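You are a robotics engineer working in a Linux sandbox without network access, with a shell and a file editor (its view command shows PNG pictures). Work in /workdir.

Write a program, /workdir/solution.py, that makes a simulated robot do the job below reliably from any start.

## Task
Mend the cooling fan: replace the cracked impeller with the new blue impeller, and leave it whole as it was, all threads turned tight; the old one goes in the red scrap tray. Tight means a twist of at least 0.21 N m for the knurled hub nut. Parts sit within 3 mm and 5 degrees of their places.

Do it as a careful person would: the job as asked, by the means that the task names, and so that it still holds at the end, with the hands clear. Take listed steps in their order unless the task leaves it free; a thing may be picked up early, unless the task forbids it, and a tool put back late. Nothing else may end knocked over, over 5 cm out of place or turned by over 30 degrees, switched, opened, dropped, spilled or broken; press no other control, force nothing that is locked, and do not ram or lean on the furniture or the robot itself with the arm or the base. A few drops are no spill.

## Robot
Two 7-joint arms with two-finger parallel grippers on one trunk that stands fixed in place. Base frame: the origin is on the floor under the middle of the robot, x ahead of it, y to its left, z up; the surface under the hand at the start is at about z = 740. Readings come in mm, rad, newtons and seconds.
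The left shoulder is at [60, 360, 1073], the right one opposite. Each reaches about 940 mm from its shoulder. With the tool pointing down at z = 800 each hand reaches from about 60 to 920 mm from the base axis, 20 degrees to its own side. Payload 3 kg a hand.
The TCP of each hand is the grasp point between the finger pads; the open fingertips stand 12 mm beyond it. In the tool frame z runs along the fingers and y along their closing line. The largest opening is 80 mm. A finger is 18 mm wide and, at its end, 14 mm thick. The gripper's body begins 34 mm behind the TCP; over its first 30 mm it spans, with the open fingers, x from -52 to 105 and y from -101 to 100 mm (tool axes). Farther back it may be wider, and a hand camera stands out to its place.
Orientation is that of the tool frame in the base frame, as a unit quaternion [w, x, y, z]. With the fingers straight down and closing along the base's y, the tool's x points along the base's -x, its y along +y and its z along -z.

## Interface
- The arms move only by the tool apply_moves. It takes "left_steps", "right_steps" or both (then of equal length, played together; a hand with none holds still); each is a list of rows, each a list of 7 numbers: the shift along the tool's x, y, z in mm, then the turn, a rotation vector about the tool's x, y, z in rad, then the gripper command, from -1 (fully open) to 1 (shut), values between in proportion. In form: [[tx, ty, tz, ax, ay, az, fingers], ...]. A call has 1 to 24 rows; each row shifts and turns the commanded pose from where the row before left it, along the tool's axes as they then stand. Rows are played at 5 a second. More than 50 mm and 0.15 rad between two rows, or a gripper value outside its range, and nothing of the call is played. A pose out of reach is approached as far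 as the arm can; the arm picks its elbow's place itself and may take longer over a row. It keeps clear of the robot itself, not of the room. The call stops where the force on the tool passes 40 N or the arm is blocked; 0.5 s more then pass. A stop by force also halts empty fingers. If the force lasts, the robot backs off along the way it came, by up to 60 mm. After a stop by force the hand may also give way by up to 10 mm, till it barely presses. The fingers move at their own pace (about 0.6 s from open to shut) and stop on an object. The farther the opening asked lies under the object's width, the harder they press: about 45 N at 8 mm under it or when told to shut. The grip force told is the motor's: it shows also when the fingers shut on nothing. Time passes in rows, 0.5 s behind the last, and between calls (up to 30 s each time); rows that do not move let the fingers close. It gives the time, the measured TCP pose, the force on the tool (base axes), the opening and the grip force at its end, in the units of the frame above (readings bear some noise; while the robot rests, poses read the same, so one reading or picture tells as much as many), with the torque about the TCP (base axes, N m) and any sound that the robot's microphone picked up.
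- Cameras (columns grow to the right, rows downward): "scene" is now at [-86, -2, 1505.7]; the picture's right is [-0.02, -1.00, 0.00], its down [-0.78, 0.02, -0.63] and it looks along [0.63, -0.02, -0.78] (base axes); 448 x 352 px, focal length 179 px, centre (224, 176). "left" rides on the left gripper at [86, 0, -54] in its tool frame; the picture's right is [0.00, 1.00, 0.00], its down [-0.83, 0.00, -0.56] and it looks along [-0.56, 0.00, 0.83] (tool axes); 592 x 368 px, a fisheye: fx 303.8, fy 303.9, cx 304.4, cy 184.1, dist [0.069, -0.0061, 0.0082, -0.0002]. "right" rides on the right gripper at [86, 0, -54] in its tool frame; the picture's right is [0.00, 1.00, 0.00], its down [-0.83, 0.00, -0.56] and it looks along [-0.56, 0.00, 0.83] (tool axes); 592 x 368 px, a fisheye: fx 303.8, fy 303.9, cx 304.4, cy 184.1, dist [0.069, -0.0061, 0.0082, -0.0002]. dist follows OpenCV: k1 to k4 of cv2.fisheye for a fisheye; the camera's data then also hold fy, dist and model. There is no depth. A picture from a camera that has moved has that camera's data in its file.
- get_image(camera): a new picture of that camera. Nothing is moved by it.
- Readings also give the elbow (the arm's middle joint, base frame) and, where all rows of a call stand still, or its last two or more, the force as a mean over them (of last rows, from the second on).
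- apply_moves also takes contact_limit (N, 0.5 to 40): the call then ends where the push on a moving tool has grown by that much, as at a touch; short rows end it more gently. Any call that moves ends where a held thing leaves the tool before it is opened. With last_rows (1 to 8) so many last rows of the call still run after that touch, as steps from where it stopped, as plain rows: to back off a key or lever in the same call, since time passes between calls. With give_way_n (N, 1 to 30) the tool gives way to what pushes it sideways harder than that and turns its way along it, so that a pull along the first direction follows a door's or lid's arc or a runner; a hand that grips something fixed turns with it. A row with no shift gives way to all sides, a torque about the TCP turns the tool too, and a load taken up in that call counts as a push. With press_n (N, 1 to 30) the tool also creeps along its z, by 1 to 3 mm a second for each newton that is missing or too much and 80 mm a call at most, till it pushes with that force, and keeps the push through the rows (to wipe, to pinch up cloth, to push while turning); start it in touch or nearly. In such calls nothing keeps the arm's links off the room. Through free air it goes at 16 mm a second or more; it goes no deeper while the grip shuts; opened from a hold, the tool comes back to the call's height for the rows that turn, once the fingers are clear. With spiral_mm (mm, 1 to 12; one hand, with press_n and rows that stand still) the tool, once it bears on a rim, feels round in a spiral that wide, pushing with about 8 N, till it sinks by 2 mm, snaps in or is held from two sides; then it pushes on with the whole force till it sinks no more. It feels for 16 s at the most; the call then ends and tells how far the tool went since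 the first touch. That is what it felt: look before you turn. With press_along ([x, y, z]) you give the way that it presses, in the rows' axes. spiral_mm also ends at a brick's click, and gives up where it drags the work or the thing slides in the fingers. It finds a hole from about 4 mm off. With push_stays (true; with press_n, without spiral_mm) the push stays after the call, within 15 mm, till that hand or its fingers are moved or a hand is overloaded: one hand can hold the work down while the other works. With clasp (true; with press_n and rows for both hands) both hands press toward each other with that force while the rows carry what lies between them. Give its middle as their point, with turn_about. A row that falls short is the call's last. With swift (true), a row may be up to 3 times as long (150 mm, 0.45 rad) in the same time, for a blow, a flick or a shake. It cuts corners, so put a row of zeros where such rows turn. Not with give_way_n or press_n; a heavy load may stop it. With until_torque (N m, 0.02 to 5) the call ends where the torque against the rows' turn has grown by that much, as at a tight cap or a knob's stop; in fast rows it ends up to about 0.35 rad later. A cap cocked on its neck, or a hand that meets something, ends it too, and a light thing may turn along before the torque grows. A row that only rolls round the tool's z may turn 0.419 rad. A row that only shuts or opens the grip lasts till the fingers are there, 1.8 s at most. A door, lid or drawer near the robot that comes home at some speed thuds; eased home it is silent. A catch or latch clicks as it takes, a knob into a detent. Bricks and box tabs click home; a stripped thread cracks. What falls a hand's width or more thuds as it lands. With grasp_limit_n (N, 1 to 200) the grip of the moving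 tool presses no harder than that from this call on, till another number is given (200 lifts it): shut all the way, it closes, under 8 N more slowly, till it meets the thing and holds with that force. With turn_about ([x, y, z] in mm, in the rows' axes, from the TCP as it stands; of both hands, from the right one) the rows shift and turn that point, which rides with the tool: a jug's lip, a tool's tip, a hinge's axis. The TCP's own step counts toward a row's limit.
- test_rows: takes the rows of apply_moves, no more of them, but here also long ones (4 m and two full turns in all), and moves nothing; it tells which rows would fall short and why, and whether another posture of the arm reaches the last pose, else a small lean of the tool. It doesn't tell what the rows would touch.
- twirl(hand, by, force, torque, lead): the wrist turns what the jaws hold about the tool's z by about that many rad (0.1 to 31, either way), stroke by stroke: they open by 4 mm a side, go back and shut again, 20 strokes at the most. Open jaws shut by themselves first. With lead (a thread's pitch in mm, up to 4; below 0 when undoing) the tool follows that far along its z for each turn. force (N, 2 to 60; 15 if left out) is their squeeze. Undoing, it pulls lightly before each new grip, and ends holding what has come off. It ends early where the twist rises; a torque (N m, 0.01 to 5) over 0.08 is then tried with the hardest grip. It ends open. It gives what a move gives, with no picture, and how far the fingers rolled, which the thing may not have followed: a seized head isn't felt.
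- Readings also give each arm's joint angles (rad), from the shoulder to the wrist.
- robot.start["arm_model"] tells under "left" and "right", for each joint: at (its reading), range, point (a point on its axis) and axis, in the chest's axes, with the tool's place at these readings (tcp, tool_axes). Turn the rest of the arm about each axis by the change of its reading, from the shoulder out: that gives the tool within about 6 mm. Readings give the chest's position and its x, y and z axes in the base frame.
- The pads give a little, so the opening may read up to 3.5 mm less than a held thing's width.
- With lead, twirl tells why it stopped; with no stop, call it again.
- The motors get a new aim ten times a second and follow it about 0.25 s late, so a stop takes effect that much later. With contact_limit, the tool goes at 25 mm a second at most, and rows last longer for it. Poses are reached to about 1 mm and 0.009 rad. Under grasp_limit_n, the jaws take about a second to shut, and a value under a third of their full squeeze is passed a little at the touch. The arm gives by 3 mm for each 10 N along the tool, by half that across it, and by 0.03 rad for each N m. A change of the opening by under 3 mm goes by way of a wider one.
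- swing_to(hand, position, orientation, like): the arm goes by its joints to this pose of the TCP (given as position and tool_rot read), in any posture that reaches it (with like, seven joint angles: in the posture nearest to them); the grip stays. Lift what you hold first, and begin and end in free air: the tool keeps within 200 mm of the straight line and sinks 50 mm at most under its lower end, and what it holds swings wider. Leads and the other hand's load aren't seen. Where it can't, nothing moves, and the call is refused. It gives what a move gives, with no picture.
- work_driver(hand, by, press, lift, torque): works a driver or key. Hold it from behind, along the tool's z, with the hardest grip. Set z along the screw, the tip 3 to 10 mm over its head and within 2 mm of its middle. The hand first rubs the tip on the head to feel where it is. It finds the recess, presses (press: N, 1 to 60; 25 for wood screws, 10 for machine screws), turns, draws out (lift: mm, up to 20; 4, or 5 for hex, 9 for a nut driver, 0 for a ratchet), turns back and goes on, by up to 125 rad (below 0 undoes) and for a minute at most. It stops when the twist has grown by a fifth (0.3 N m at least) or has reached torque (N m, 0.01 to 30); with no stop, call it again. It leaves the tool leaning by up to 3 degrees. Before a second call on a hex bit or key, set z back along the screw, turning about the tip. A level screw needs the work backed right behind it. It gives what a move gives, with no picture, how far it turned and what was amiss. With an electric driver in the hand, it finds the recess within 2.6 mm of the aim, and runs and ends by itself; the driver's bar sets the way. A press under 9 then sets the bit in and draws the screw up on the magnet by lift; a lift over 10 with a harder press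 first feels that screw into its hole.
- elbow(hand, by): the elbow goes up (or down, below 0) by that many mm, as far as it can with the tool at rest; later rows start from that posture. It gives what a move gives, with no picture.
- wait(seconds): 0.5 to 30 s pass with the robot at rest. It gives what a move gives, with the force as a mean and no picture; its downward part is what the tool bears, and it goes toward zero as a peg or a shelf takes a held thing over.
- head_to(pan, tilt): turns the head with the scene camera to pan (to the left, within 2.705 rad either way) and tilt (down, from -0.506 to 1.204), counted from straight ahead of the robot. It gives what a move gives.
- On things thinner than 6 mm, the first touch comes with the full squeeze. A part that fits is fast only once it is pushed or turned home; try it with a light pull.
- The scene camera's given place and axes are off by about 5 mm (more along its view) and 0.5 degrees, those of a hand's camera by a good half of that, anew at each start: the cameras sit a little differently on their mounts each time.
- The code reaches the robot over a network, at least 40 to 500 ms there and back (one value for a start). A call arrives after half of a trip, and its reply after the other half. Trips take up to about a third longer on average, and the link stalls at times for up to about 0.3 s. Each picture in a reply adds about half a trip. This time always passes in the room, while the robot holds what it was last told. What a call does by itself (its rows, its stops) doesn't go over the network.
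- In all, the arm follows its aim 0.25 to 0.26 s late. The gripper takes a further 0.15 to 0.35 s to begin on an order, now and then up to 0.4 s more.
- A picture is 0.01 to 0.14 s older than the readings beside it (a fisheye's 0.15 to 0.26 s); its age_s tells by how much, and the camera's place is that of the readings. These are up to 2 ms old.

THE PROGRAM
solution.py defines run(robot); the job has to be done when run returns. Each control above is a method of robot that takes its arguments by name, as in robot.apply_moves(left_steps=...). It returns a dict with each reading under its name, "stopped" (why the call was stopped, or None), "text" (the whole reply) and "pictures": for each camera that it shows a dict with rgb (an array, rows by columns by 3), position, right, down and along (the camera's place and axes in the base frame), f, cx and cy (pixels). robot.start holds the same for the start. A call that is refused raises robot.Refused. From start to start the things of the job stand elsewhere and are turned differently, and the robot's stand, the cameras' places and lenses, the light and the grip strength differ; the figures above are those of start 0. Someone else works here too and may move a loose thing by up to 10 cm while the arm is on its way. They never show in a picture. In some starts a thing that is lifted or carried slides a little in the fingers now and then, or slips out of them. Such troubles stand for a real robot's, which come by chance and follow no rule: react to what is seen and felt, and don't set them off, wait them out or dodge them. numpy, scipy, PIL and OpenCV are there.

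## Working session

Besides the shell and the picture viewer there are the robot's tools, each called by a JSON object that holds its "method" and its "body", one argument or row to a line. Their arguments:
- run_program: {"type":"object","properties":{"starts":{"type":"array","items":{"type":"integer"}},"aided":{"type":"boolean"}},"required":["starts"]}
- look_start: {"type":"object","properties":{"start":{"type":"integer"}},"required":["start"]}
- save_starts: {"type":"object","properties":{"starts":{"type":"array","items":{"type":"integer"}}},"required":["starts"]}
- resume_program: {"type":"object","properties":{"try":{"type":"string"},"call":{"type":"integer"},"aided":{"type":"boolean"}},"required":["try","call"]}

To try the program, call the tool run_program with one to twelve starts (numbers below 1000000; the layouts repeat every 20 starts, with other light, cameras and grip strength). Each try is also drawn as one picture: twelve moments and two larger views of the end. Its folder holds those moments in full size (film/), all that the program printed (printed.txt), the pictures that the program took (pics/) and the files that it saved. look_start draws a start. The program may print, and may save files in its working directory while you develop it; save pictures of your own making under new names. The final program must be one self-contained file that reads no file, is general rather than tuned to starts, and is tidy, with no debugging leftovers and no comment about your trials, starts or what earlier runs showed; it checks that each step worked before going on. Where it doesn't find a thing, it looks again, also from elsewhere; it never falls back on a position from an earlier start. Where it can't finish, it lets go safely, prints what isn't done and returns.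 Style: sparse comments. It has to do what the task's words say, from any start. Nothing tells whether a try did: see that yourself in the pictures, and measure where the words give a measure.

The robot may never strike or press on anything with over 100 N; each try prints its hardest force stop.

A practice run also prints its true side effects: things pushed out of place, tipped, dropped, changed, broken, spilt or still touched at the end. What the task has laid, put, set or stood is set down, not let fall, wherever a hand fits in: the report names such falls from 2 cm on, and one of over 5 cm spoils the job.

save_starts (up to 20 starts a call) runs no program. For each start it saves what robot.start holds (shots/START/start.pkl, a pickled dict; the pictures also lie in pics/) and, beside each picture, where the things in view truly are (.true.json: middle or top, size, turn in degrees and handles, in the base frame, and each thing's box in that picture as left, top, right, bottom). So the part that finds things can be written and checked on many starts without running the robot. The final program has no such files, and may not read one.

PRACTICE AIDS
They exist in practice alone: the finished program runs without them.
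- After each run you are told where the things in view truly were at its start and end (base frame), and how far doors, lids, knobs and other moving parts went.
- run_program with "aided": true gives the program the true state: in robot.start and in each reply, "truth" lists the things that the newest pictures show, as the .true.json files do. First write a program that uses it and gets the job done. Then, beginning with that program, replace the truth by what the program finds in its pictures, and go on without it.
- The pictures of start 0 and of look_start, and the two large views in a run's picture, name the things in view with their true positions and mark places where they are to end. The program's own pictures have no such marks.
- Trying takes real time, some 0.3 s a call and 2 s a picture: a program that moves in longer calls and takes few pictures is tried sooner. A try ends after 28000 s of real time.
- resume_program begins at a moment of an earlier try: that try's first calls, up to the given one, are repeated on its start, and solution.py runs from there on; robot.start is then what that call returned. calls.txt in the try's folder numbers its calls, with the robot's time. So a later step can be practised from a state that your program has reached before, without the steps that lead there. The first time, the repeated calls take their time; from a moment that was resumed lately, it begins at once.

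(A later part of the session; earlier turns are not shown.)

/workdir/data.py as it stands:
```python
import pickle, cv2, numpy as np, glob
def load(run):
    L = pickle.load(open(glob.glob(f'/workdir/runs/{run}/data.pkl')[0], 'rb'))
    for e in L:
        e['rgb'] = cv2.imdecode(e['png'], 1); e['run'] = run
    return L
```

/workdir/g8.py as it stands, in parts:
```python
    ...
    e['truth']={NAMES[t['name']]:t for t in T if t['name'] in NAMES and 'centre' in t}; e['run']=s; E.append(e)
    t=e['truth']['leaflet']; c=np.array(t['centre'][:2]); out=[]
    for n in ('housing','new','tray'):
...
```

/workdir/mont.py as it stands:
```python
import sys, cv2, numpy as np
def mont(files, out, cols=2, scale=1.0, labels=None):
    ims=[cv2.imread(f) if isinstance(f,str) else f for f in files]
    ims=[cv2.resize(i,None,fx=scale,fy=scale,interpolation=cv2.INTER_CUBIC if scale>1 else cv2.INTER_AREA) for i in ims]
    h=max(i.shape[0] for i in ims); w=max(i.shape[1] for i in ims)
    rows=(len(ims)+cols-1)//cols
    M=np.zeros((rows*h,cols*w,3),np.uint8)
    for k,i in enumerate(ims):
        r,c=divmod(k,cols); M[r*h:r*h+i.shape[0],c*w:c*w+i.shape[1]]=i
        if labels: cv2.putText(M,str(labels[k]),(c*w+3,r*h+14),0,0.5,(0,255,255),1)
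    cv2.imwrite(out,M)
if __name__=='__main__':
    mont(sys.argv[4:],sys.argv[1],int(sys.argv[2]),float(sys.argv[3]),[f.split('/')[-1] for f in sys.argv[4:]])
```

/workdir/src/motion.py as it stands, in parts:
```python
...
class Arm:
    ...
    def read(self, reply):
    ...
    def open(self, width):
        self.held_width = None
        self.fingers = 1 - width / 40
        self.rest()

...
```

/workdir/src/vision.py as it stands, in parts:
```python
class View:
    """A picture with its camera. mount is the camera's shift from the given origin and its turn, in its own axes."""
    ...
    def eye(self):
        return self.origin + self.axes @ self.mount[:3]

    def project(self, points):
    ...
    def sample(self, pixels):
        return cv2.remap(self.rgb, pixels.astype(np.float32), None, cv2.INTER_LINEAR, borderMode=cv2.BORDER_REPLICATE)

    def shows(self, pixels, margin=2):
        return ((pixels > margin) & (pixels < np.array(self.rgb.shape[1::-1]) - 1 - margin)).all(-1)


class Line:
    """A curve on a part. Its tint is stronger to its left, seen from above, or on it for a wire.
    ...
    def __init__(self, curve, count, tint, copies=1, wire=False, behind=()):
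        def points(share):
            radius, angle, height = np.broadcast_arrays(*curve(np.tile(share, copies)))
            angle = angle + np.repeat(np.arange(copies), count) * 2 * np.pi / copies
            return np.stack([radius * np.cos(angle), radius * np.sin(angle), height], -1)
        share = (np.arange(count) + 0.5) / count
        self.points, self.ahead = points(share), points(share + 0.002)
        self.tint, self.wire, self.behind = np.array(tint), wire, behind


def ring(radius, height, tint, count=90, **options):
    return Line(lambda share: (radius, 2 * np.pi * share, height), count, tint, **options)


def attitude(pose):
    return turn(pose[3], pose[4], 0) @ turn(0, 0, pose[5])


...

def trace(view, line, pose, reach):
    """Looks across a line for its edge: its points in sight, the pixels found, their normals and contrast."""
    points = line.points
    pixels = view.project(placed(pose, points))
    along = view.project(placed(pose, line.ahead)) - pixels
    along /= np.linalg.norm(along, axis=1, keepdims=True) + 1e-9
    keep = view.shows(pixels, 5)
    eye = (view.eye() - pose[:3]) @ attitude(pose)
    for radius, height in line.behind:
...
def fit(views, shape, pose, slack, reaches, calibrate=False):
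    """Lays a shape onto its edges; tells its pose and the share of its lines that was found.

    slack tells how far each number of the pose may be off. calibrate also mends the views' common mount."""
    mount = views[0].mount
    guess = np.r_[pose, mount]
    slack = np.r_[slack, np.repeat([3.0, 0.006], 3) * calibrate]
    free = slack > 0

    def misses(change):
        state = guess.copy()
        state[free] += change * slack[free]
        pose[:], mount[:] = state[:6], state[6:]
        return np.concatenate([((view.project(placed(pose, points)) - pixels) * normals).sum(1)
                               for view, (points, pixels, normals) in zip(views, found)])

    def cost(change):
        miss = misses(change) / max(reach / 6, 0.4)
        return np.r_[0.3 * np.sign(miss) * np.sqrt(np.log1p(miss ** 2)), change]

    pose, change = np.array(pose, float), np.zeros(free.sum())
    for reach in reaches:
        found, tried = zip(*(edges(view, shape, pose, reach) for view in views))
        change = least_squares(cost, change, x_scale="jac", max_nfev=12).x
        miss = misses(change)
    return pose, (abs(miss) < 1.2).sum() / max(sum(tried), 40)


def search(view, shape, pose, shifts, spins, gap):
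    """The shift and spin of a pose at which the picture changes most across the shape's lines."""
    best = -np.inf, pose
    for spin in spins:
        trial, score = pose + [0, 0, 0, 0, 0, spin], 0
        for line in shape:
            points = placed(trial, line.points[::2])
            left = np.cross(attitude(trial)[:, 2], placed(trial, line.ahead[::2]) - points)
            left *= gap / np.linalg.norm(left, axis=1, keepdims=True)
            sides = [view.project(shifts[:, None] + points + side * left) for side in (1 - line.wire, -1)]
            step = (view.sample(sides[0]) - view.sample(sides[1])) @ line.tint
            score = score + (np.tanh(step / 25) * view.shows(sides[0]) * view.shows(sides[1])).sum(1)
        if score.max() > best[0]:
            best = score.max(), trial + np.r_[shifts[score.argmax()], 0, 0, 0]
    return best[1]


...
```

View /workdir/v/a.png

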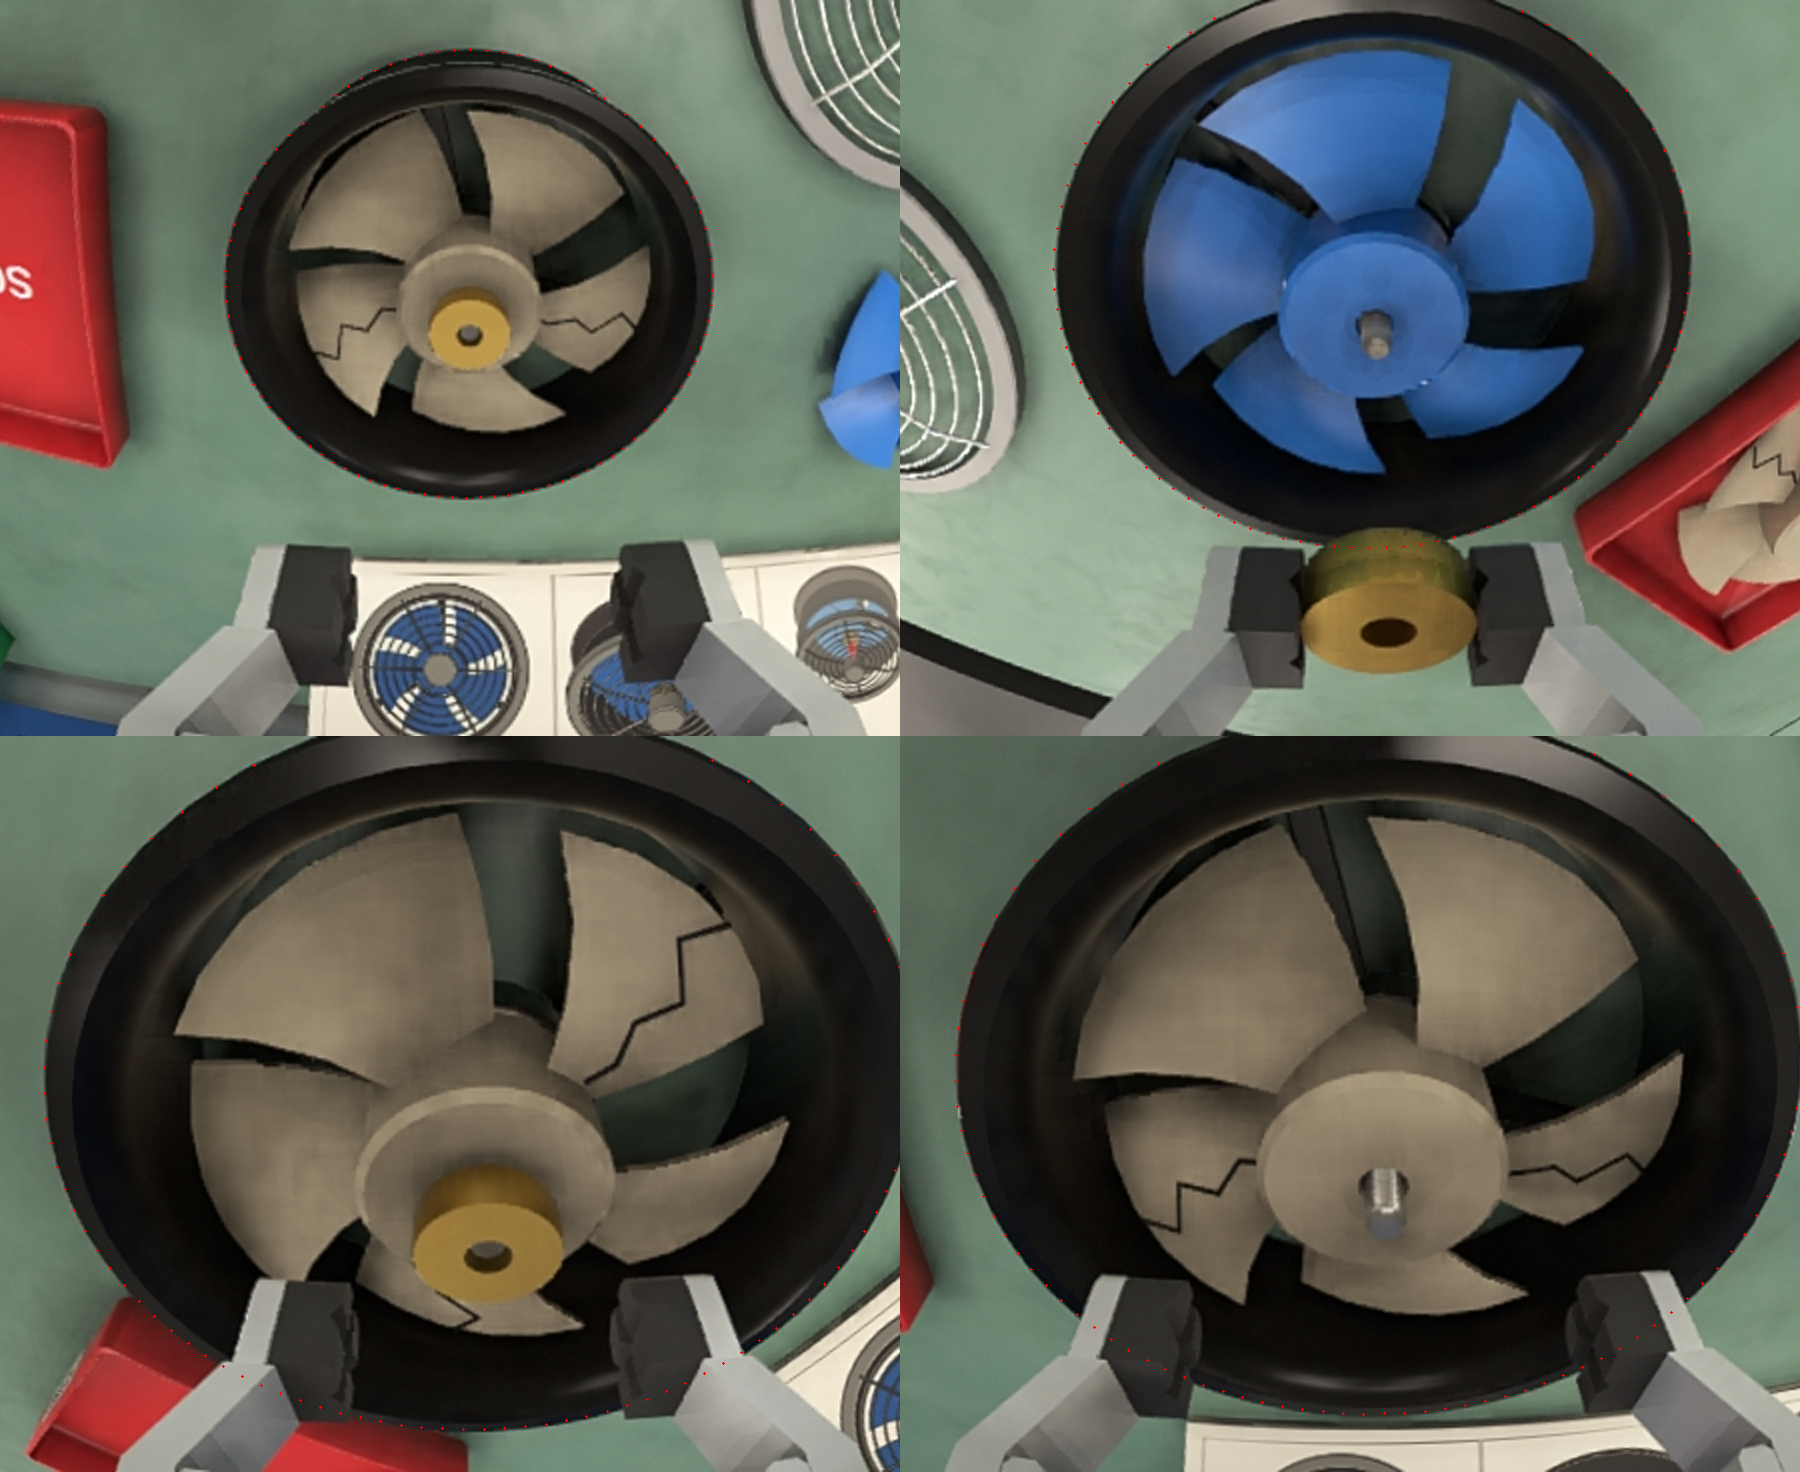

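```bash
cd /workdir; sed -i "s/^    t=e\['truth'\]\['leaflet'\]/    if 'leaflet' not in e['truth']: print(s,'none',[e['truth'][n]['centre'][:2] for n in ('housing','new','tray')],[t['name'] for t in T]); continue\n&/" g8.py; python g8.py
```

```text
0 [851.0, 12.0, 873.0] [420.0, 193.0, 265.0] -80.0 0 [271, 186, 209] [[479.0, 3.0], [591.0, 336.0], [592.0, -272.0]]
1 [887.0, -74.0, 873.0] [420.0, 193.0, 265.0] -90.0 0 [250, 157, 121] [[540.0, 53.0], [723.0, 278.0], [670.0, -254.0]]
2 [923.0, 128.0, 873.0] [420.0, 193.0, 265.0] -90.0 0 [186, 233, 191] [[640.0, 127.0], [597.0, 376.0], [644.0, -137.0]]
3 [909.0, 58.0, 873.0] [420.0, 193.0, 265.0] -91.0 0 [195, 156, 257] [[615.0, -60.0], [659.0, 188.0], [609.0, -312.0]]
4 [961.0, 44.0, 873.0] [420.0, 193.0, 265.0] -87.0 0 [185, 298, 298] [[685.0, -63.0], [558.0, 190.0], [611.0, -308.0]]
5 [908.0, -5.0, 873.0] [420.0, 193.0, 265.0] -92.0 0 [153, 144, 183] [[660.0, 49.0], [691.0, 275.0], [631.0, -271.0]]
6 none [[613.0, 59.0], [677.0, 285.0], [618.0, -231.0]] ['fan housing', 'blue impeller', 'knurled hub nut', 'finger guard', 'cracked impeller', 'red scrap tray', 'red scrap tray']
7 [873.0, -66.0, 873.0] [420.0, 193.0, 265.0] -84.0 0 [155, 280, 292] [[617.0, -36.0], [479.0, 182.0], [504.0, -273.0]]
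8 [824.0, 77.0, 873.0] [420.0, 193.0, 265.0] -88.0 0 [230, 160, 196] [[499.0, 31.0], [561.0, 265.0], [556.0, -217.0]]
9 none [[654.0, 33.0], [582.0, 276.0], [547.0, -220.0]] ['fan housing', 'blue impeller', 'knurled hub nut', 'finger guard', 'cracked impeller', 'red scrap tray', 'red scrap tray']
10 none [[628.0, 72.0], [566.0, 321.0], [553.0, -215.0]] ['fan housing', 'blue impeller', 'knurled hub nut', 'finger guard', 'cracked impeller', 'red scrap tray', 'red scrap tray']
11 none [[572.0, -119.0], [585.0, 125.0], [567.0, -378.0]] ['fan housing', 'blue impeller', 'knurled hub nut', 'finger guard', 'cracked impeller', 'red scrap tray', 'red scrap tray']
12 [894.0, -55.0, 873.0] [420.0, 193.0, 265.0] -86.0 0 [137, 185, 174] [[653.0, 37.0], [636.0, 260.0], [636.0, -240.0]]
13 [864.0, 5.0, 873.0] [420.0, 193.0, 265.0] -93.0 0 [154, 371, 173] [[612.0, -16.0], [400.0, 93.0], [605.0, -283.0]]
14 none [[747.0, -117.0], [763.0, 113.0], [610.0, -348.0]] ['fan housing', 'blue impeller', 'knurled hub nut', 'finger guard', 'cracked impeller', 'red scrap tray', 'red scrap tray']
15 none [[560.0, 54.0], [632.0, 276.0], [679.0, -244.0]] ['fan housing', 'blue impeller', 'knurled hub nut', 'finger guard', 'cracked impeller', 'red scrap tray', 'red scrap tray']
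16 [907.0, 35.0, 873.0] [420.0, 193.0, 265.0] -90.0 0 [212, 203, 204] [[599.0, 13.0], [612.0, 286.0], [621.0, -250.0]]
17 [900.0, -116.0, 873.0] [420.0, 193.0, 265.0] -98.0 0 [242, 233, 168] [[568.0, -49.0], [632.0, 222.0], [610.0, -277.0]]
18 [926.0, -46.0, 873.0] [420.0, 193.0, 265.0] -91.0 0 [207, 270, 244] [[622.0, -94.0], [563.0, 145.0], [625.0, -392.0]]
19 none [[758.0, 94.0], [685.0, 325.0], [732.0, -189.0]] ['fan housing', 'blue impeller', 'knurled hub nut', 'finger guard', 'cracked impeller', 'red scrap tray', 'red scrap tray']
[29.7 37.3 32.7]
[31.6 37.3 30.9]
[31.6 37.3 30.8]
[29.9 36.6 33.3]
[29.4 36.5 33.9]
[29.8 37.3 32.6]
[28.5 37.  34.3]
[30.9 37.2 31.6]
[30.8 36.9 31.9]
[28.9 37.5 33.3]
[30.6 37.  32.1]
[29.9 36.9 33. ]
[29.8 36.7 33.3]
[30.8 37.3 31.6]
[31.5 37.4 30.8]
[29.1 37.1 33.5]
12 [  0.1   20.38   2.94 -10.  ] [(0, 0.35, 35, 0.88)]
6 [ 0.1  20.38  2.87 -9.86] [(0, 0.35, 35, 0.87)]
3 [ 0.11 20.4   2.74 -9.71] [(0, 0.35, 35, 0.86)]
2 [ 0.11 20.42  2.69 -9.67] [(0, 0.35, 35, 0.85)]
```

View /workdir/v/a.png

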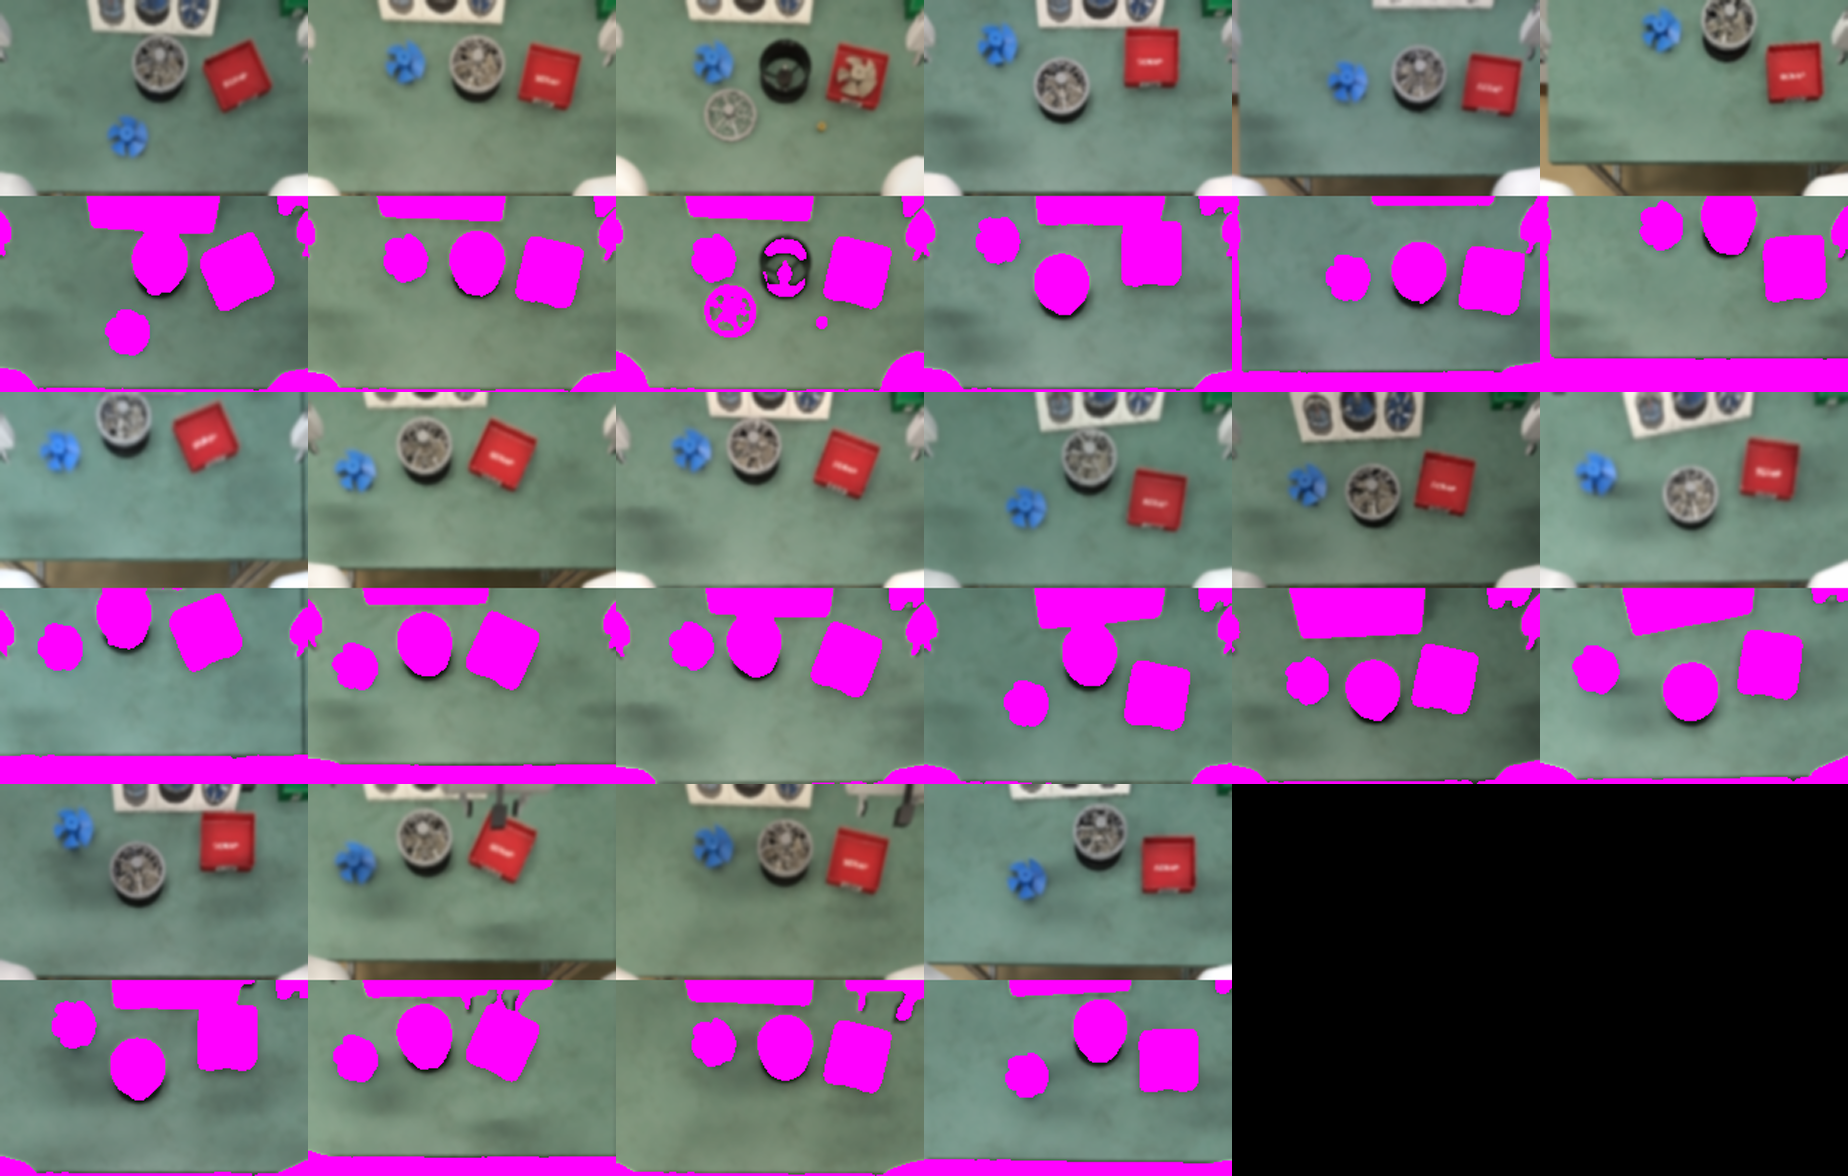

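```bash
cd /workdir; cp src/motion.py src/motion_old.py; cat > src/head.py <<'EOF'
import cv2
import numpy as np
from scipy.ndimage import gaussian_filter1d
from scipy.optimize import least_squares
from scipy.spatial.transform import Rotation

UP = np.array([0.0, 0.0, 1.0])
REACH = 775.0

# Heights of the parts' undersides.
TABLE = 740.0
TRAY_FLOOR = TABLE + 4
IMPELLER_SEAT = TABLE + 16
NUT_SEAT = TABLE + 48
GUARD_SEAT = TABLE + 49
SHAFT_TIP = TABLE + 59
CARRY = TABLE + 82


class Trouble(Exception):
    pass


def turn(*vector):
    return Rotation.from_rotvec(vector).as_matrix()


def pointing_down(yaw, pitch=0.0):
    return turn(0, 0, yaw) @ turn(0, pitch, 0) @ np.diag([-1.0, 1.0, -1.0])


def wrap(angle, period=2 * np.pi):
    return (angle + period / 2) % period - period / 2


def heading(angle):
    return np.array([np.cos(angle), np.sin(angle)])


def at(xy, z):
    return np.array([xy[0], xy[1], z], float)


def apart(one, other):
    return np.linalg.norm(np.asarray(one)[..., :2] - np.asarray(other)[..., :2], axis=-1)


def lattice(step, *spans):
    steps = [np.arange(-(span // step), span // step + 1) * float(step) for span in spans]
    return np.stack(np.meshgrid(*steps), -1).reshape(-1, 3)


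# A pose is x, y, z of the middle of a part's underside, its lean about x and y, and its spin.
def level(xy, z, spin=0.0):
    return np.r_[at(xy, z), 0, 0, spin]


def attitude(pose):
    return turn(pose[3], pose[4], 0) @ turn(0, 0, pose[5])


def placed(pose, points):
    return points @ attitude(pose).T + pose[:3]


def pose_of(place, axes):
    lean = np.cross(UP, axes[:, 2])
    lean *= np.arccos(np.clip(axes[2, 2], -1, 1)) / (np.linalg.norm(lean) + 1e-9)
    spun = turn(*-lean) @ axes
    return np.r_[place, lean[:2], np.arctan2(spun[1, 0], spun[0, 0])]
EOF
python - <<'EOF'
s=open('/workdir/src/vision.py').read()
a=s.index('def attitude'); b=s.index('def trace')
s=s[:a]+s[b:]
s=s[:s.index('def search')]+'''def search(view, shape, pose, shifts, spins, gap, count=1):
    """The shifts and spins of a pose at which the picture changes most across the shape's lines."""
    scores = np.zeros((len(spins), len(shifts)))
    for score, spin in zip(scores, spins):
        trial = pose + level((0, 0), 0, spin)
        for line in shape:
            points = placed(trial, line.points[::2])
            left = np.cross(attitude(trial)[:, 2], placed(trial, line.ahead[::2]) - points)
            left *= gap / np.linalg.norm(left, axis=1, keepdims=True)
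            sides = [view.project(shifts[:, None] + points + side * left) for side in (1 - line.wire, -1)]
            step = (view.sample(sides[0]) - view.sample(sides[1])) @ line.tint
            score += (np.tanh(step / 25) * view.shows(sides[0]) * view.shows(sides[1])).sum(1)
    poses = []
    while len(poses) < count and scores.max() > -np.inf:
        spin, shift = np.unravel_index(scores.argmax(), scores.shape)
        poses.append(pose + np.r_[shifts[shift], 0, 0, spins[spin]])
        scores[:, np.linalg.norm(shifts - shifts[shift], axis=1) < 14] = -np.inf
    return poses
'''
open('/workdir/src/vision.py','w').write(s)
EOF
cat > src/parts.py <<'EOF'


LIGHT, DARK = (0.33, 0.33, 0.33), (-0.33, -0.33, -0.33)
GREY, BLUE, BEIGE, BRASS, RED = (0.5, -1, 0.5), (-0.5, -0.5, 1), (0.8, 1, -0.9), (1, 0, -1), (1, -1, 0)


class Part:
    """width is where the fingers hold it, grip the height of the tool's point over its underside then."""

    def __init__(self, name, outline, details, radius, height, copies=0, width=None, grip=None):
        self.name, self.outline, self.shape = name, outline, outline + details
        self.radius, self.height, self.width, self.grip = radius, height, width, grip
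        self.period = 2 * np.pi / copies if copies else 0.0
        self.spins = np.arange(-8, 8) * self.period / 16 if copies else np.zeros(1)
        self.pose = None

    @property
    def xy(self):
        return self.pose[:2].copy()

    @property
    def z(self):
        return self.pose[2]

    @property
    def lean(self):
        return np.hypot(*self.pose[3:5])

    def locate(self, view, span, depth=0, enough=0.5):
        """Looks for the part within span of its last place; with depth, it may also lie higher, lower or aslant."""
        slack = [10, 10, *np.array([8, 0.1, 0.1]) * (depth > 0), 0.2 * (self.period > 0)]
        shifts = lattice(4, span, span, 0) if span < 100 or not depth else lattice(6, span, span, 0)
        heights = np.arange(-(depth // 8), depth // 8 + 1) * 8.0
        starts = [pose for rise in heights
                  for pose in search(view, self.outline, self.pose + level((0, 0), rise), shifts, self.spins[::4], 4, 2)]
        best = enough, None
        for pose in starts:
            pose = search(view, self.shape, pose, lattice(2, 2, 2, 2 * (depth > 0)), self.spins, 2.5)[0]
            pose, share = fit([view], self.shape, pose, slack, (8, 4, 2, 2))
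            seen(self, view, pose, share, span, depth)  #dbg
            if share > best[0]:
                best = share, pose
            if share > 0.75:
                break
        if best[1] is None:
            return False
        if self.period:
            best[1][5] = self.pose[5] + wrap(best[1][5] - self.pose[5], self.period)
        self.pose = best[1]
        return True


def make_housing():
    outline = [ring(85.9, 54, DARK, behind=[(85.9, 2.7)])]
    return Part("housing", outline, [ring(85.9, 2.7, DARK, behind=[(85.9, 54)])], 86, 59)


def make_guard():
    knob = [(19, 37), (19, 28)]
    wires = [ring(radius, height, LIGHT, wire=True, behind=knob)
             for radius, height in ((28, 19.6), (37.5, 19.4), (47, 19.2), (56.5, 18.9), (66, 16.2), (75.5, 12.05))]
    spokes = Line(lambda s: (26 + 50 * s, 0, 20.4 + 2.7 * s - 9.7 * s ** 3), 10, LIGHT, 6, True, knob)
    rim = ring(90.5, 9.1, GREY, behind=[(90.5, 0), (86, -46)])
    return Part("guard", [rim], wires + [spokes], 91, 37, 6, width=35, grip=36)


def make_impeller(name, tint):
    def edge(count, curve):
        return Line(curve, count, tint, 5, behind=[(26, 32)])
    blades = [edge(14, lambda s: (68.5, np.radians(-14.7 + 57.5 * s), 5 + 15.3 * s)),
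              edge(7, lambda s: (38.5 + 30 * s, np.radians(-22.3 + 7.6 * s), 2.6 + 2.4 * s)),
              edge(7, lambda s: (68.5 - 30 * s, np.radians(42.8 - 9 * s - 2.5 * s * s), 20.3 - 3.5 * s))]
    return Part(name, blades[:1], blades[1:] + [ring(4.7, 32, DARK, 16)], 69, 32, 5, width=51, grip=33.5)


def make_nut():
    outline = [ring(13.52, 14, BRASS, 48), ring(4.26, 14, (-1, 0, 0.3), 20)]
    return Part("nut", outline, [], 14, 14, width=26.6, grip=14.5)


def make_tray():
    side = Line(lambda s: (np.hypot(90, 150 * s - 75), np.arctan2(150 * s - 75, 90), 27), 20, RED, 4)
    return Part("tray", [side], [], 127, 28, 4)
EOF
cat > lib.py <<'EOF'
SEEN=[]
def seen(part,view,pose,share,span,depth): SEEN.append((pose.copy(),share))
for f in ('head','vision','parts'): exec(open(f'/workdir/src/{f}.py').read())
import os, pickle, time
from data import load
from mont import mont
np.set_printoptions(precision=2, suppress=True, linewidth=170)
BOTTOM={'guard':18.5,'housing':29.5,'nut':7,'new':16,'old':16,'tray':14}
LEV=np.array([0,-40.7,-93.6,0,0,0])
PARTS=dict(housing=make_housing(),guard=make_guard(),old=make_impeller('old',BEIGE),new=make_impeller('new',BLUE),nut=make_nut(),tray=make_tray())
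def true_pose(e,name):
    t=e['truth'][name]; return np.array([*t['centre'][:2],np.mean(t['foot_top_z'])-BOTTOM[name],0,0,np.radians(t['yaw'])])
def tool(e):
    w,x,y,z=e[e['camera']+'_tool_rot']; return np.array(e[e['camera']+'_position']),Rotation.from_quat([x,y,z,w]).as_matrix()
def view(e,mount=None):
    if e['camera']=='scene': return View(e,np.array(e['position']),np.zeros(6))
    return View(e,np.array(e[e['camera']+'_position']),LEV.copy() if mount is None else mount)
def draw(view,shape,pose,found=None,scale=2):
    im=cv2.resize(view.rgb.astype(np.uint8)[:,:,::-1],None,fx=scale,fy=scale,interpolation=cv2.INTER_CUBIC)
    for l in shape:
        p,uv,n,c=trace(view,l,pose,3)
        for q in view.project(placed(pose,p)): cv2.circle(im,tuple(np.round((q+0.5)*scale-0.5).astype(int)),1,(0,0,255),-1)
    return im
def ortho(v,c,z,half=80,step=0.25,yaw=0):
    g=np.arange(-half,half,step); X,Y=np.meshgrid(g,-g); P=np.stack([X,Y,0*X],-1)@turn(0,0,yaw).T+[c[0],c[1],z]
    return v.sample(v.project(P)).astype(np.uint8)[:,:,::-1].copy()
EOF
cat > g6.py <<'EOF'
from lib import *
M=pickle.load(open('mounts.pkl','rb'))
rng=np.random.default_rng(0)
W={'housing_old':'housing old nut','nut_hover':'nut old','nut_around':'old new nut','guard_parked':'guard','nut_parked':'nut','tray':'tray','old_on_fan_hover':'old housing','old_over_tray':'tray','old_in_tray':'old tray','housing_empty':'housing old','new_on_table':'new','new_on_table_hover':'new','new_over_fan':'housing','new_above_shaft':'housing','new_released':'new housing','nut_on_table':'nut','nut_on_table_hover':'nut','nut_over_fan':'housing new','nut_above_shaft':'housing new','nut_done':'nut housing new','housing_new':'nut housing new','guard_on_table':'guard','guard_on_table_hover':'guard','guard_over_fan':'housing nut','guard_above_fan':'housing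 nut','final':'guard','guard_on_fan_hover':'guard'}
H={'guard_lifted','guard_carried','old_lifted','old_over_tray','new_lifted','new_above_shaft','new_seated','nut_lifted','nut_carried','nut_over_fan','nut_above_shaft','nut_on_shaft','guard_above_fan','guard_seated'}
run='023_start3'
for i,e in enumerate(load(run)):
    todo=[(n,20,0) for n in W.get(e['label'],'').split()]+([(e['label'].split('_')[0],0,8)] if e['label'] in H else [])
    for name,span,depth in todo:
        if name not in e['truth'] or e['label']=='nut_around' and name==('new' if i<40 else 'old'): continue
        v=view(e,M[run,e['camera']]); T=true_pose(e,name); P=PARTS[name]; t=time.time()
        P.pose=T+np.r_[rng.uniform(-span,span,2),rng.uniform(-depth,depth),0,0,0.3]; SEEN.clear()
        ok=P.locate(v,span,depth,0.2); d=P.pose-T
        print(i,e['label'].ljust(22),name.ljust(8),'HELD' if depth else '',ok,d[:3],np.degrees(d[3:]).round(1),np.array([s for p,s in SEEN]),round(time.time()-t,1))
EOF
python g6.py
```

```text
14 guard_on_fan_hover     guard     True [0.68 0.89 0.  ] [0.  0.  0.2] [0.8] 0.1
18 guard_lifted           guard    HELD True [ 0.36 -0.21  0.05] [-0.1  0.  26.3] [0.56 0.56 0.12] 0.5
19 guard_carried          guard    HELD True [0.43 0.2  0.07] [-0.1 -0.1 -0.1] [0.34 0.56 0.13] 0.5
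21 guard_parked           guard     True [-0.4  0.2  0. ] [ 0.   0.  -0.1] [0.93] 0.1
22 housing_old            housing   True [ 0.88 -0.46  0.  ] [ 0.   0.  17.2] [0.99] 0.0
22 housing_old            old       True [ 0.95 -0.48  0.  ] [ 0.   0.  -1.1] [0.8] 0.1
22 housing_old            nut       True [ 0.75 -0.51  0.  ] [ 0.   0.  17.2] [1.] 0.0
23 nut_hover              nut       True [0.68 0.02 0.  ] [ 0.   0.  17.2] [0.9] 0.0
23 nut_hover              old       True [ 0.65 -0.03  0.  ] [ 0.   0.  -1.3] [0.59 0.19] 0.1
24 nut_around             old       True [ 0.29 -0.54  0.  ] [ 0.   0.  -0.3] [0.42 0.24] 0.2
24 nut_around             nut       True [-0.12 -0.21  0.  ] [ 0.   0.  17.2] [0.68 0.18] 0.1
25 nut_around             old       True [-0.1  -0.58  0.  ] [ 0.   0.  -0.6] [0.45 0.18] 0.1
25 nut_around             nut       True [-0.51 -0.03  0.  ] [ 0.   0.  17.2] [0.68 0.22] 0.1
26 nut_around             old       True [0.47 0.09 0.  ] [ 0.  0. -1.] [0.41 0.21] 0.1
26 nut_around             nut       True [0.27 0.88 0.  ] [ 0.   0.  17.2] [0.63 0.22] 0.0
27 nut_around             old       True [-0.59 -1.07  0.  ] [ 0.   0.  -0.9] [0.42 0.22] 0.1
27 nut_around             nut       True [-0.54 -0.65  0.  ] [ 0.   0.  17.2] [0.74 0.28] 0.1
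28 nut_lifted             nut      HELD True [-0.49 -0.78 -0.36] [-0.  -0.1 17.2] [0.41 0.43 0.88] 0.1
29 nut_carried            nut      HELD True [-0.    0.7  -0.35] [-0.1 -0.2 17.2] [0.38 0.84] 0.1
31 nut_parked             nut       True [0.33 0.11 0.  ] [ 0.   0.  17.2] [1.] 0.0
32 tray                   tray      True [ 0.55 -0.76  0.  ] [ 0.   0.  -0.4] [1.] 0.0
33 housing_old            housing   True [ 0.16 -0.56  0.  ] [ 0.   0.  17.2] [0.99] 0.0
33 housing_old            old       True [-0.1  -0.75  0.  ] [ 0.   0.  -1.3] [0.9] 0.0
33 housing_old            nut       False [-15.78   5.16   0.  ] [ 0.   0.  17.2] [0. 0.] 0.0
34 old_on_fan_hover       old       True [ 0.08 -0.11  0.  ] [ 0.   0.  -1.3] [0.69 0.16] 0.1
34 old_on_fan_hover       housing   True [0.29 0.14 0.  ] [ 0.   0.  17.2] [0.8] 0.0
36 old_lifted             old      HELD True [ 0.27 -0.03 -0.36] [-0.5  0.1 -1.6] [0.36 0.37 0.19] 0.3
37 old_over_tray          tray      True [-7.92  1.94  0.  ] [ 0.   0.  -0.3] [0.42 0.3 ] 0.1
37 old_over_tray          old      HELD True [ 0.39 -0.51  0.22] [-0.9 -0.7 -1.2] [0.39 0.39 0.24] 0.3
39 old_in_tray            old       True [ 0.63 -0.09  0.  ] [ 0.   0.  -1.2] [0.83] 0.1
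39 old_in_tray            tray      True [ 0.82 -0.45  0.  ] [ 0.   0.  -0.5] [1.] 0.0
41 housing_empty          housing   True [ 0.66 -0.21  0.  ] [ 0.   0.  17.2] [1.] 0.0
41 housing_empty          old       True [ 2.34 -0.17  0.  ] [ 0.   0.  -0.4] [0.77] 0.1
42 new_on_table           new       True [ 0.41 -0.12  0.  ] [ 0.   0.  -0.1] [0.87] 0.1
43 new_on_table_hover     new       True [ 0.15 -0.28  0.  ] [ 0.   0.  -0.3] [0.77] 0.1
45 new_lifted             new      HELD True [ 0.35 -0.63 -0.22] [-0.3 -0.7 -0.4] [0.49 0.31 0.21] 0.3
46 new_over_fan           housing   True [ 0.36 -0.14  0.  ] [ 0.   0.  17.2] [0.39 0.14] 0.1
47 new_above_shaft        housing   True [-0.08  0.09  0.  ] [ 0.   0.  17.2] [0.43 0.14] 0.1
47 new_above_shaft        new      HELD True [-0.42 -0.18  0.26] [-0.4 -0.9  0.4] [0.47 0.41 0.2 ] 0.3
48 new_seated             new      HELD True [0.26 0.21 0.29] [-1.  -1.  -0.2] [0.24 0.39 0.43] 0.3
49 new_released           new       True [0.33 0.34 0.  ] [0.  0.  0.1] [0.81] 0.1
49 new_released           housing   True [0.27 0.11 0.  ] [ 0.   0.  17.2] [0.98] 0.0
50 nut_on_table           nut       True [0.11 0.02 0.  ] [ 0.   0.  17.2] [1.] 0.0
51 nut_on_table_hover     nut       True [-0.3   0.36  0.  ] [ 0.   0.  17.2] [1.] 0.0
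53 nut_lifted             nut      HELD True [ 0.92 -0.   -0.48] [-0.  -0.1 17.2] [0.35 0.75 0.75] 0.1
54 nut_over_fan           housing   True [ 0.14 -0.22  0.  ] [ 0.   0.  17.2] [0.91] 0.0
54 nut_over_fan           new       True [0.17 0.32 0.  ] [ 0.   0.  -0.8] [0.84] 0.1
54 nut_over_fan           nut      HELD True [-0.94  0.05 -0.6 ] [-0.4  0.2 17.2] [0.43 0.88] 0.1
55 nut_above_shaft        housing   True [0.1  0.26 0.  ] [ 0.   0.  17.2] [0.65 0.23] 0.1
55 nut_above_shaft        new       True [0.05 0.97 0.  ] [ 0.   0.  -0.9] [0.56 0.21] 0.2
55 nut_above_shaft        nut      HELD True [-0.9  -0.25 -0.83] [-0.3  0.3 17.2] [0.43 0.93] 0.1
56 nut_on_shaft           nut      HELD True [-0.67 -0.65 -0.52] [-0.3  0.3 17.2] [0.94] 0.0
57 nut_around             new       True [ 0.4  -0.24  0.  ] [ 0.   0.  -1.2] [0.42 0.11] 0.2
57 nut_around             nut       True [ 0.18 -0.3   0.  ] [ 0.   0.  17.2] [0.97] 0.0
58 nut_around             new       True [ 0.72 -0.49  0.  ] [ 0.   0.  -1.3] [0.44 0.09] 0.2
58 nut_around             nut       True [ 1.23 -0.29  0.  ] [ 0.   0.  17.2] [0.96] 0.0
59 nut_around             new       True [0.28 0.11 0.  ] [ 0.   0.  -1.7] [0.45 0.11] 0.2
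59 nut_around             nut       True [0.23 0.13 0.  ] [ 0.   0.  17.2] [0.97] 0.0
60 nut_around             new       True [0.15 0.25 0.  ] [ 0.   0.  -0.6] [0.44 0.15] 0.2
60 nut_around             nut       True [-0.24  0.13  0.  ] [ 0.   0.  17.2] [0.84] 0.0
61 nut_around             new       True [0.22 0.4  0.  ] [ 0.   0.  -0.8] [0.48 0.17] 0.2
61 nut_around             nut       True [-0.38 -0.53  0.  ] [ 0.   0.  17.2] [0.9] 0.0
63 nut_done               nut       True [ 0.15 -0.99  0.  ] [ 0.   0.  17.2] [1.] 0.0
63 nut_done               housing   True [ 0.25 -0.7   0.  ] [ 0.   0.  17.2] [0.93] 0.0
63 nut_done               new       True [0.58 0.06 0.  ] [ 0.   0.  -0.7] [0.76] 0.1
64 housing_new            nut       True [ 0.1  -0.29  0.  ] [ 0.   0.  17.2] [1.] 0.0
64 housing_new            housing   True [ 0.65 -0.33  0.  ] [ 0.   0.  17.2] [0.99] 0.0
64 housing_new            new       True [0.91 0.47 0.  ] [0.  0.  0.1] [0.79] 0.1
65 guard_on_table         guard     True [0.21 0.09 0.  ] [ 0.   0.  -0.1] [0.92] 0.1
66 guard_on_table_hover   guard     True [-0.37  0.01  0.  ] [ 0.   0.  -0.1] [0.83] 0.1
68 guard_lifted           guard    HELD True [ 0.15  0.97 -0.13] [-0.2 -0.1 -7.5] [0.1  0.3  0.53] 0.5
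69 guard_over_fan         housing   True [ 1.04 -1.06  0.  ] [ 0.   0.  17.2] [0.16 0.51] 0.1
69 guard_over_fan         nut       True [ 1.   -0.68  0.  ] [ 0.   0.  17.2] [0.91] 0.0
70 guard_above_fan        housing   False [10.64 16.61  0.  ] [ 0.   0.  17.2] [0.18 0.16] 0.1
70 guard_above_fan        nut       True [ 0.2  -0.39  0.  ] [ 0.   0.  17.2] [0.63 0.16] 0.1
70 guard_above_fan        guard    HELD True [0.04 0.36 0.41] [ 0.1  0.2 -6.1] [0.17 0.55 0.55] 0.6
71 guard_seated           guard    HELD True [ 0.1  -0.3   0.17] [-0.1 -0.  22.5] [0.61 0.61 0.13] 0.6
72 final                  guard     True [ 0.57 -0.61  0.  ] [ 0.   0.  -0.1] [0.91] 0.1
```

```bash
cd /workdir; python - <<'EOF'
s=open('/workdir/src/vision.py').read()
s=s.replace("self.tint, self.wire, self.behind = np.array(tint), wire, behind","self.tint, self.copies, self.wire, self.behind = np.array(tint), copies, wire, behind")
s=s.replace("    return pose, (abs(miss) < 1.2).sum() / max(sum(tried), 40)","    near = max(1.2, 200 / np.linalg.norm(pose[:3] - views[0].eye()))\n    return pose, (abs(miss) < near).sum() / max(sum(tried), 40)")
open('/workdir/src/vision.py','w').write(s)
s=open('/workdir/src/parts.py').read()
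s=s.replace("""            pose = search(view, self.shape, pose, lattice(2, 2, 2, 2 * (depth > 0)), self.spins, 2.5)[0]
            pose, share = fit([view], self.shape, pose, slack, (8, 4, 2, 2))
""","""            pose = search(view, self.shape, pose, lattice(2, 2, 2, 4 * (depth > 0)), self.spins[::2], 2.5)[0]
            pose = fit([view], self.shape, pose, slack, (10, 5))[0]
            pose = search(view, [line for line in self.shape if line.copies > 1], pose, lattice(1, 0, 0, 0), self.spins, 2.5)[0]
            pose, share = fit([view], self.shape, pose, slack, (8, 4, 3))
""")
s=s.replace("np.arange(-8, 8) * self.period / 16","np.arange(-12, 12) * self.period / 24").replace("self.spins[::4], 4, 2","self.spins[::6], 4, 2")
s=s.replace("10, LIGHT, 6, True, knob","16, (0.8, -0.7, 0.5), 6, True, knob").replace("ring(13.52","ring(13.45")
open('/workdir/src/parts.py','w').write(s)
EOF
python g6.py | grep -E "guard|HELD|around|41|33"
```

```text
14 guard_on_fan_hover     guard     True [0.67 0.89 0.  ] [0.  0.  0.2] [0.8] 0.1
18 guard_lifted           guard    HELD True [ 0.37 -0.21  0.05] [-0.1  0.  -0.1] [0.62 0.62 0.17] 0.6
19 guard_carried          guard    HELD True [0.43 0.2  0.06] [-0.1 -0.1 -0.1] [0.58 0.58 0.58] 0.6
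21 guard_parked           guard     True [-0.4  0.2  0. ] [ 0.   0.  -0.1] [0.92] 0.1
24 nut_around             old       True [ 0.27 -0.54  0.  ] [ 0.   0.  -0.3] [0.5  0.23] 0.2
24 nut_around             nut       True [-0.12 -0.24  0.  ] [ 0.   0.  17.2] [0.68 0.18] 0.1
25 nut_around             old       True [-0.11 -0.59  0.  ] [ 0.   0.  -0.6] [0.51 0.2 ] 0.2
25 nut_around             nut       True [-0.51 -0.06  0.  ] [ 0.   0.  17.2] [0.69 0.37] 0.1
26 nut_around             old       True [0.5  0.08 0.  ] [ 0.  0. -1.] [0.55 0.26] 0.2
26 nut_around             nut       True [0.26 0.85 0.  ] [ 0.   0.  17.2] [0.65 0.46] 0.1
27 nut_around             old       True [-0.57 -1.08  0.  ] [ 0.   0.  -0.9] [0.5  0.21] 0.2
27 nut_around             nut       True [-0.53 -0.68  0.  ] [ 0.   0.  17.2] [0.74 0.41] 0.1
28 nut_lifted             nut      HELD True [-0.17 -0.59 -0.14] [-0.  -0.1 17.2] [0.5  0.88] 0.1
29 nut_carried            nut      HELD True [ 0.02  0.28 -0.12] [-0.1 -0.2 17.2] [0.49 0.84] 0.1
31 nut_parked             nut       True [0.33 0.11 0.  ] [ 0.   0.  17.2] [1.] 0.0
33 housing_old            housing   True [ 0.16 -0.56  0.  ] [ 0.   0.  17.2] [0.99] 0.0
33 housing_old            old       True [-0.09 -0.74  0.  ] [ 0.   0.  -1.3] [0.9] 0.1
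33 housing_old            nut       False [-15.78   5.16   0.  ] [ 0.   0.  17.2] [0. 0.] 0.0
36 old_lifted             old      HELD True [ 0.28 -0.02 -0.37] [-0.5  0.1 -1.6] [0.44 0.44 0.2 ] 0.4
37 old_over_tray          old      HELD True [ 0.42 -0.54  0.17] [-0.9 -0.6 -1.3] [0.5  0.5  0.28] 0.4
41 housing_empty          housing   True [ 0.66 -0.22  0.  ] [ 0.   0.  17.2] [1.] 0.0
41 housing_empty          old       True [ 2.34 -0.15  0.  ] [ 0.   0.  -0.4] [0.76] 0.1
45 new_lifted             new      HELD True [ 0.32 -0.57 -0.18] [-0.2 -0.7 -0.3] [0.57 0.57 0.24] 0.4
47 new_above_shaft        new      HELD True [-0.45 -0.1   0.29] [-0.3 -0.8  0.5] [0.56 0.56 0.23] 0.4
48 new_seated             new      HELD True [0.09 0.38 0.33] [-0.6 -0.9  0. ] [0.32 0.53 0.53] 0.4
49 new_released           new       True [0.33 0.35 0.  ] [0.  0.  0.1] [0.81] 0.1
53 nut_lifted             nut      HELD True [ 0.49 -0.03 -0.22] [-0.1 -0.  17.2] [0.35 0.76] 0.1
54 nut_over_fan           nut      HELD True [-0.55  0.28 -0.34] [-0.4  0.2 17.2] [0.49 0.88] 0.1
55 nut_above_shaft        nut      HELD True [-0.51 -0.02 -0.56] [-0.2  0.3 17.2] [0.43 0.93] 0.1
56 nut_on_shaft           nut      HELD True [-0.29 -0.41 -0.25] [-0.3  0.3 17.2] [0.94] 0.0
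57 nut_around             new       True [ 0.42 -0.24  0.  ] [ 0.   0.  -1.2] [0.52 0.13] 0.2
57 nut_around             nut       True [ 0.2 -0.3  0. ] [ 0.   0.  17.2] [0.99] 0.0
58 nut_around             new       True [ 0.75 -0.51  0.  ] [ 0.   0.  -1.3] [0.48 0.16] 0.2
58 nut_around             nut       True [ 1.23 -0.3   0.  ] [ 0.   0.  17.2] [0.96] 0.0
59 nut_around             new       True [0.3 0.1 0. ] [ 0.   0.  -1.7] [0.5  0.12] 0.2
59 nut_around             nut       True [0.25 0.13 0.  ] [ 0.   0.  17.2] [0.99] 0.0
60 nut_around             new       True [0.16 0.21 0.  ] [ 0.   0.  -0.6] [0.49 0.22] 0.2
60 nut_around             nut       True [-0.22  0.13  0.  ] [ 0.   0.  17.2] [0.85] 0.0
61 nut_around             new       True [0.21 0.4  0.  ] [ 0.   0.  -0.8] [0.54 0.24] 0.1
61 nut_around             nut       True [-0.36 -0.54  0.  ] [ 0.   0.  17.2] [0.93] 0.0
65 guard_on_table         guard     True [0.2  0.09 0.  ] [ 0.   0.  -0.1] [0.91] 0.1
66 guard_on_table_hover   guard     True [-0.37  0.01  0.  ] [ 0.   0.  -0.1] [0.84] 0.1
68 guard_lifted           guard    HELD True [ 0.15  0.97 -0.14] [-0.2 -0.1 -0.2] [0.12 0.58 0.58] 0.5
69 guard_over_fan         housing   True [ 1.02 -1.01  0.  ] [ 0.   0.  17.2] [0.18 0.51] 0.1
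69 guard_over_fan         nut       True [ 1.   -0.69  0.  ] [ 0.   0.  17.2] [0.91] 0.0
70 guard_above_fan        housing   True [ 0.38 -0.55  0.  ] [ 0.   0.  17.2] [0.18 0.36] 0.1
70 guard_above_fan        nut       True [ 0.24 -0.39  0.  ] [ 0.   0.  17.2] [0.66 0.25] 0.1
70 guard_above_fan        guard    HELD True [0.04 0.37 0.41] [ 0.1  0.2 -0. ] [0.37 0.6  0.6 ] 0.6
71 guard_seated           guard    HELD True [ 0.11 -0.3   0.18] [-0.1 -0.  -0.1] [0.67 0.67 0.22] 0.6
72 final                  guard     True [ 0.57 -0.61  0.  ] [ 0.   0.  -0.1] [0.9] 0.1
```

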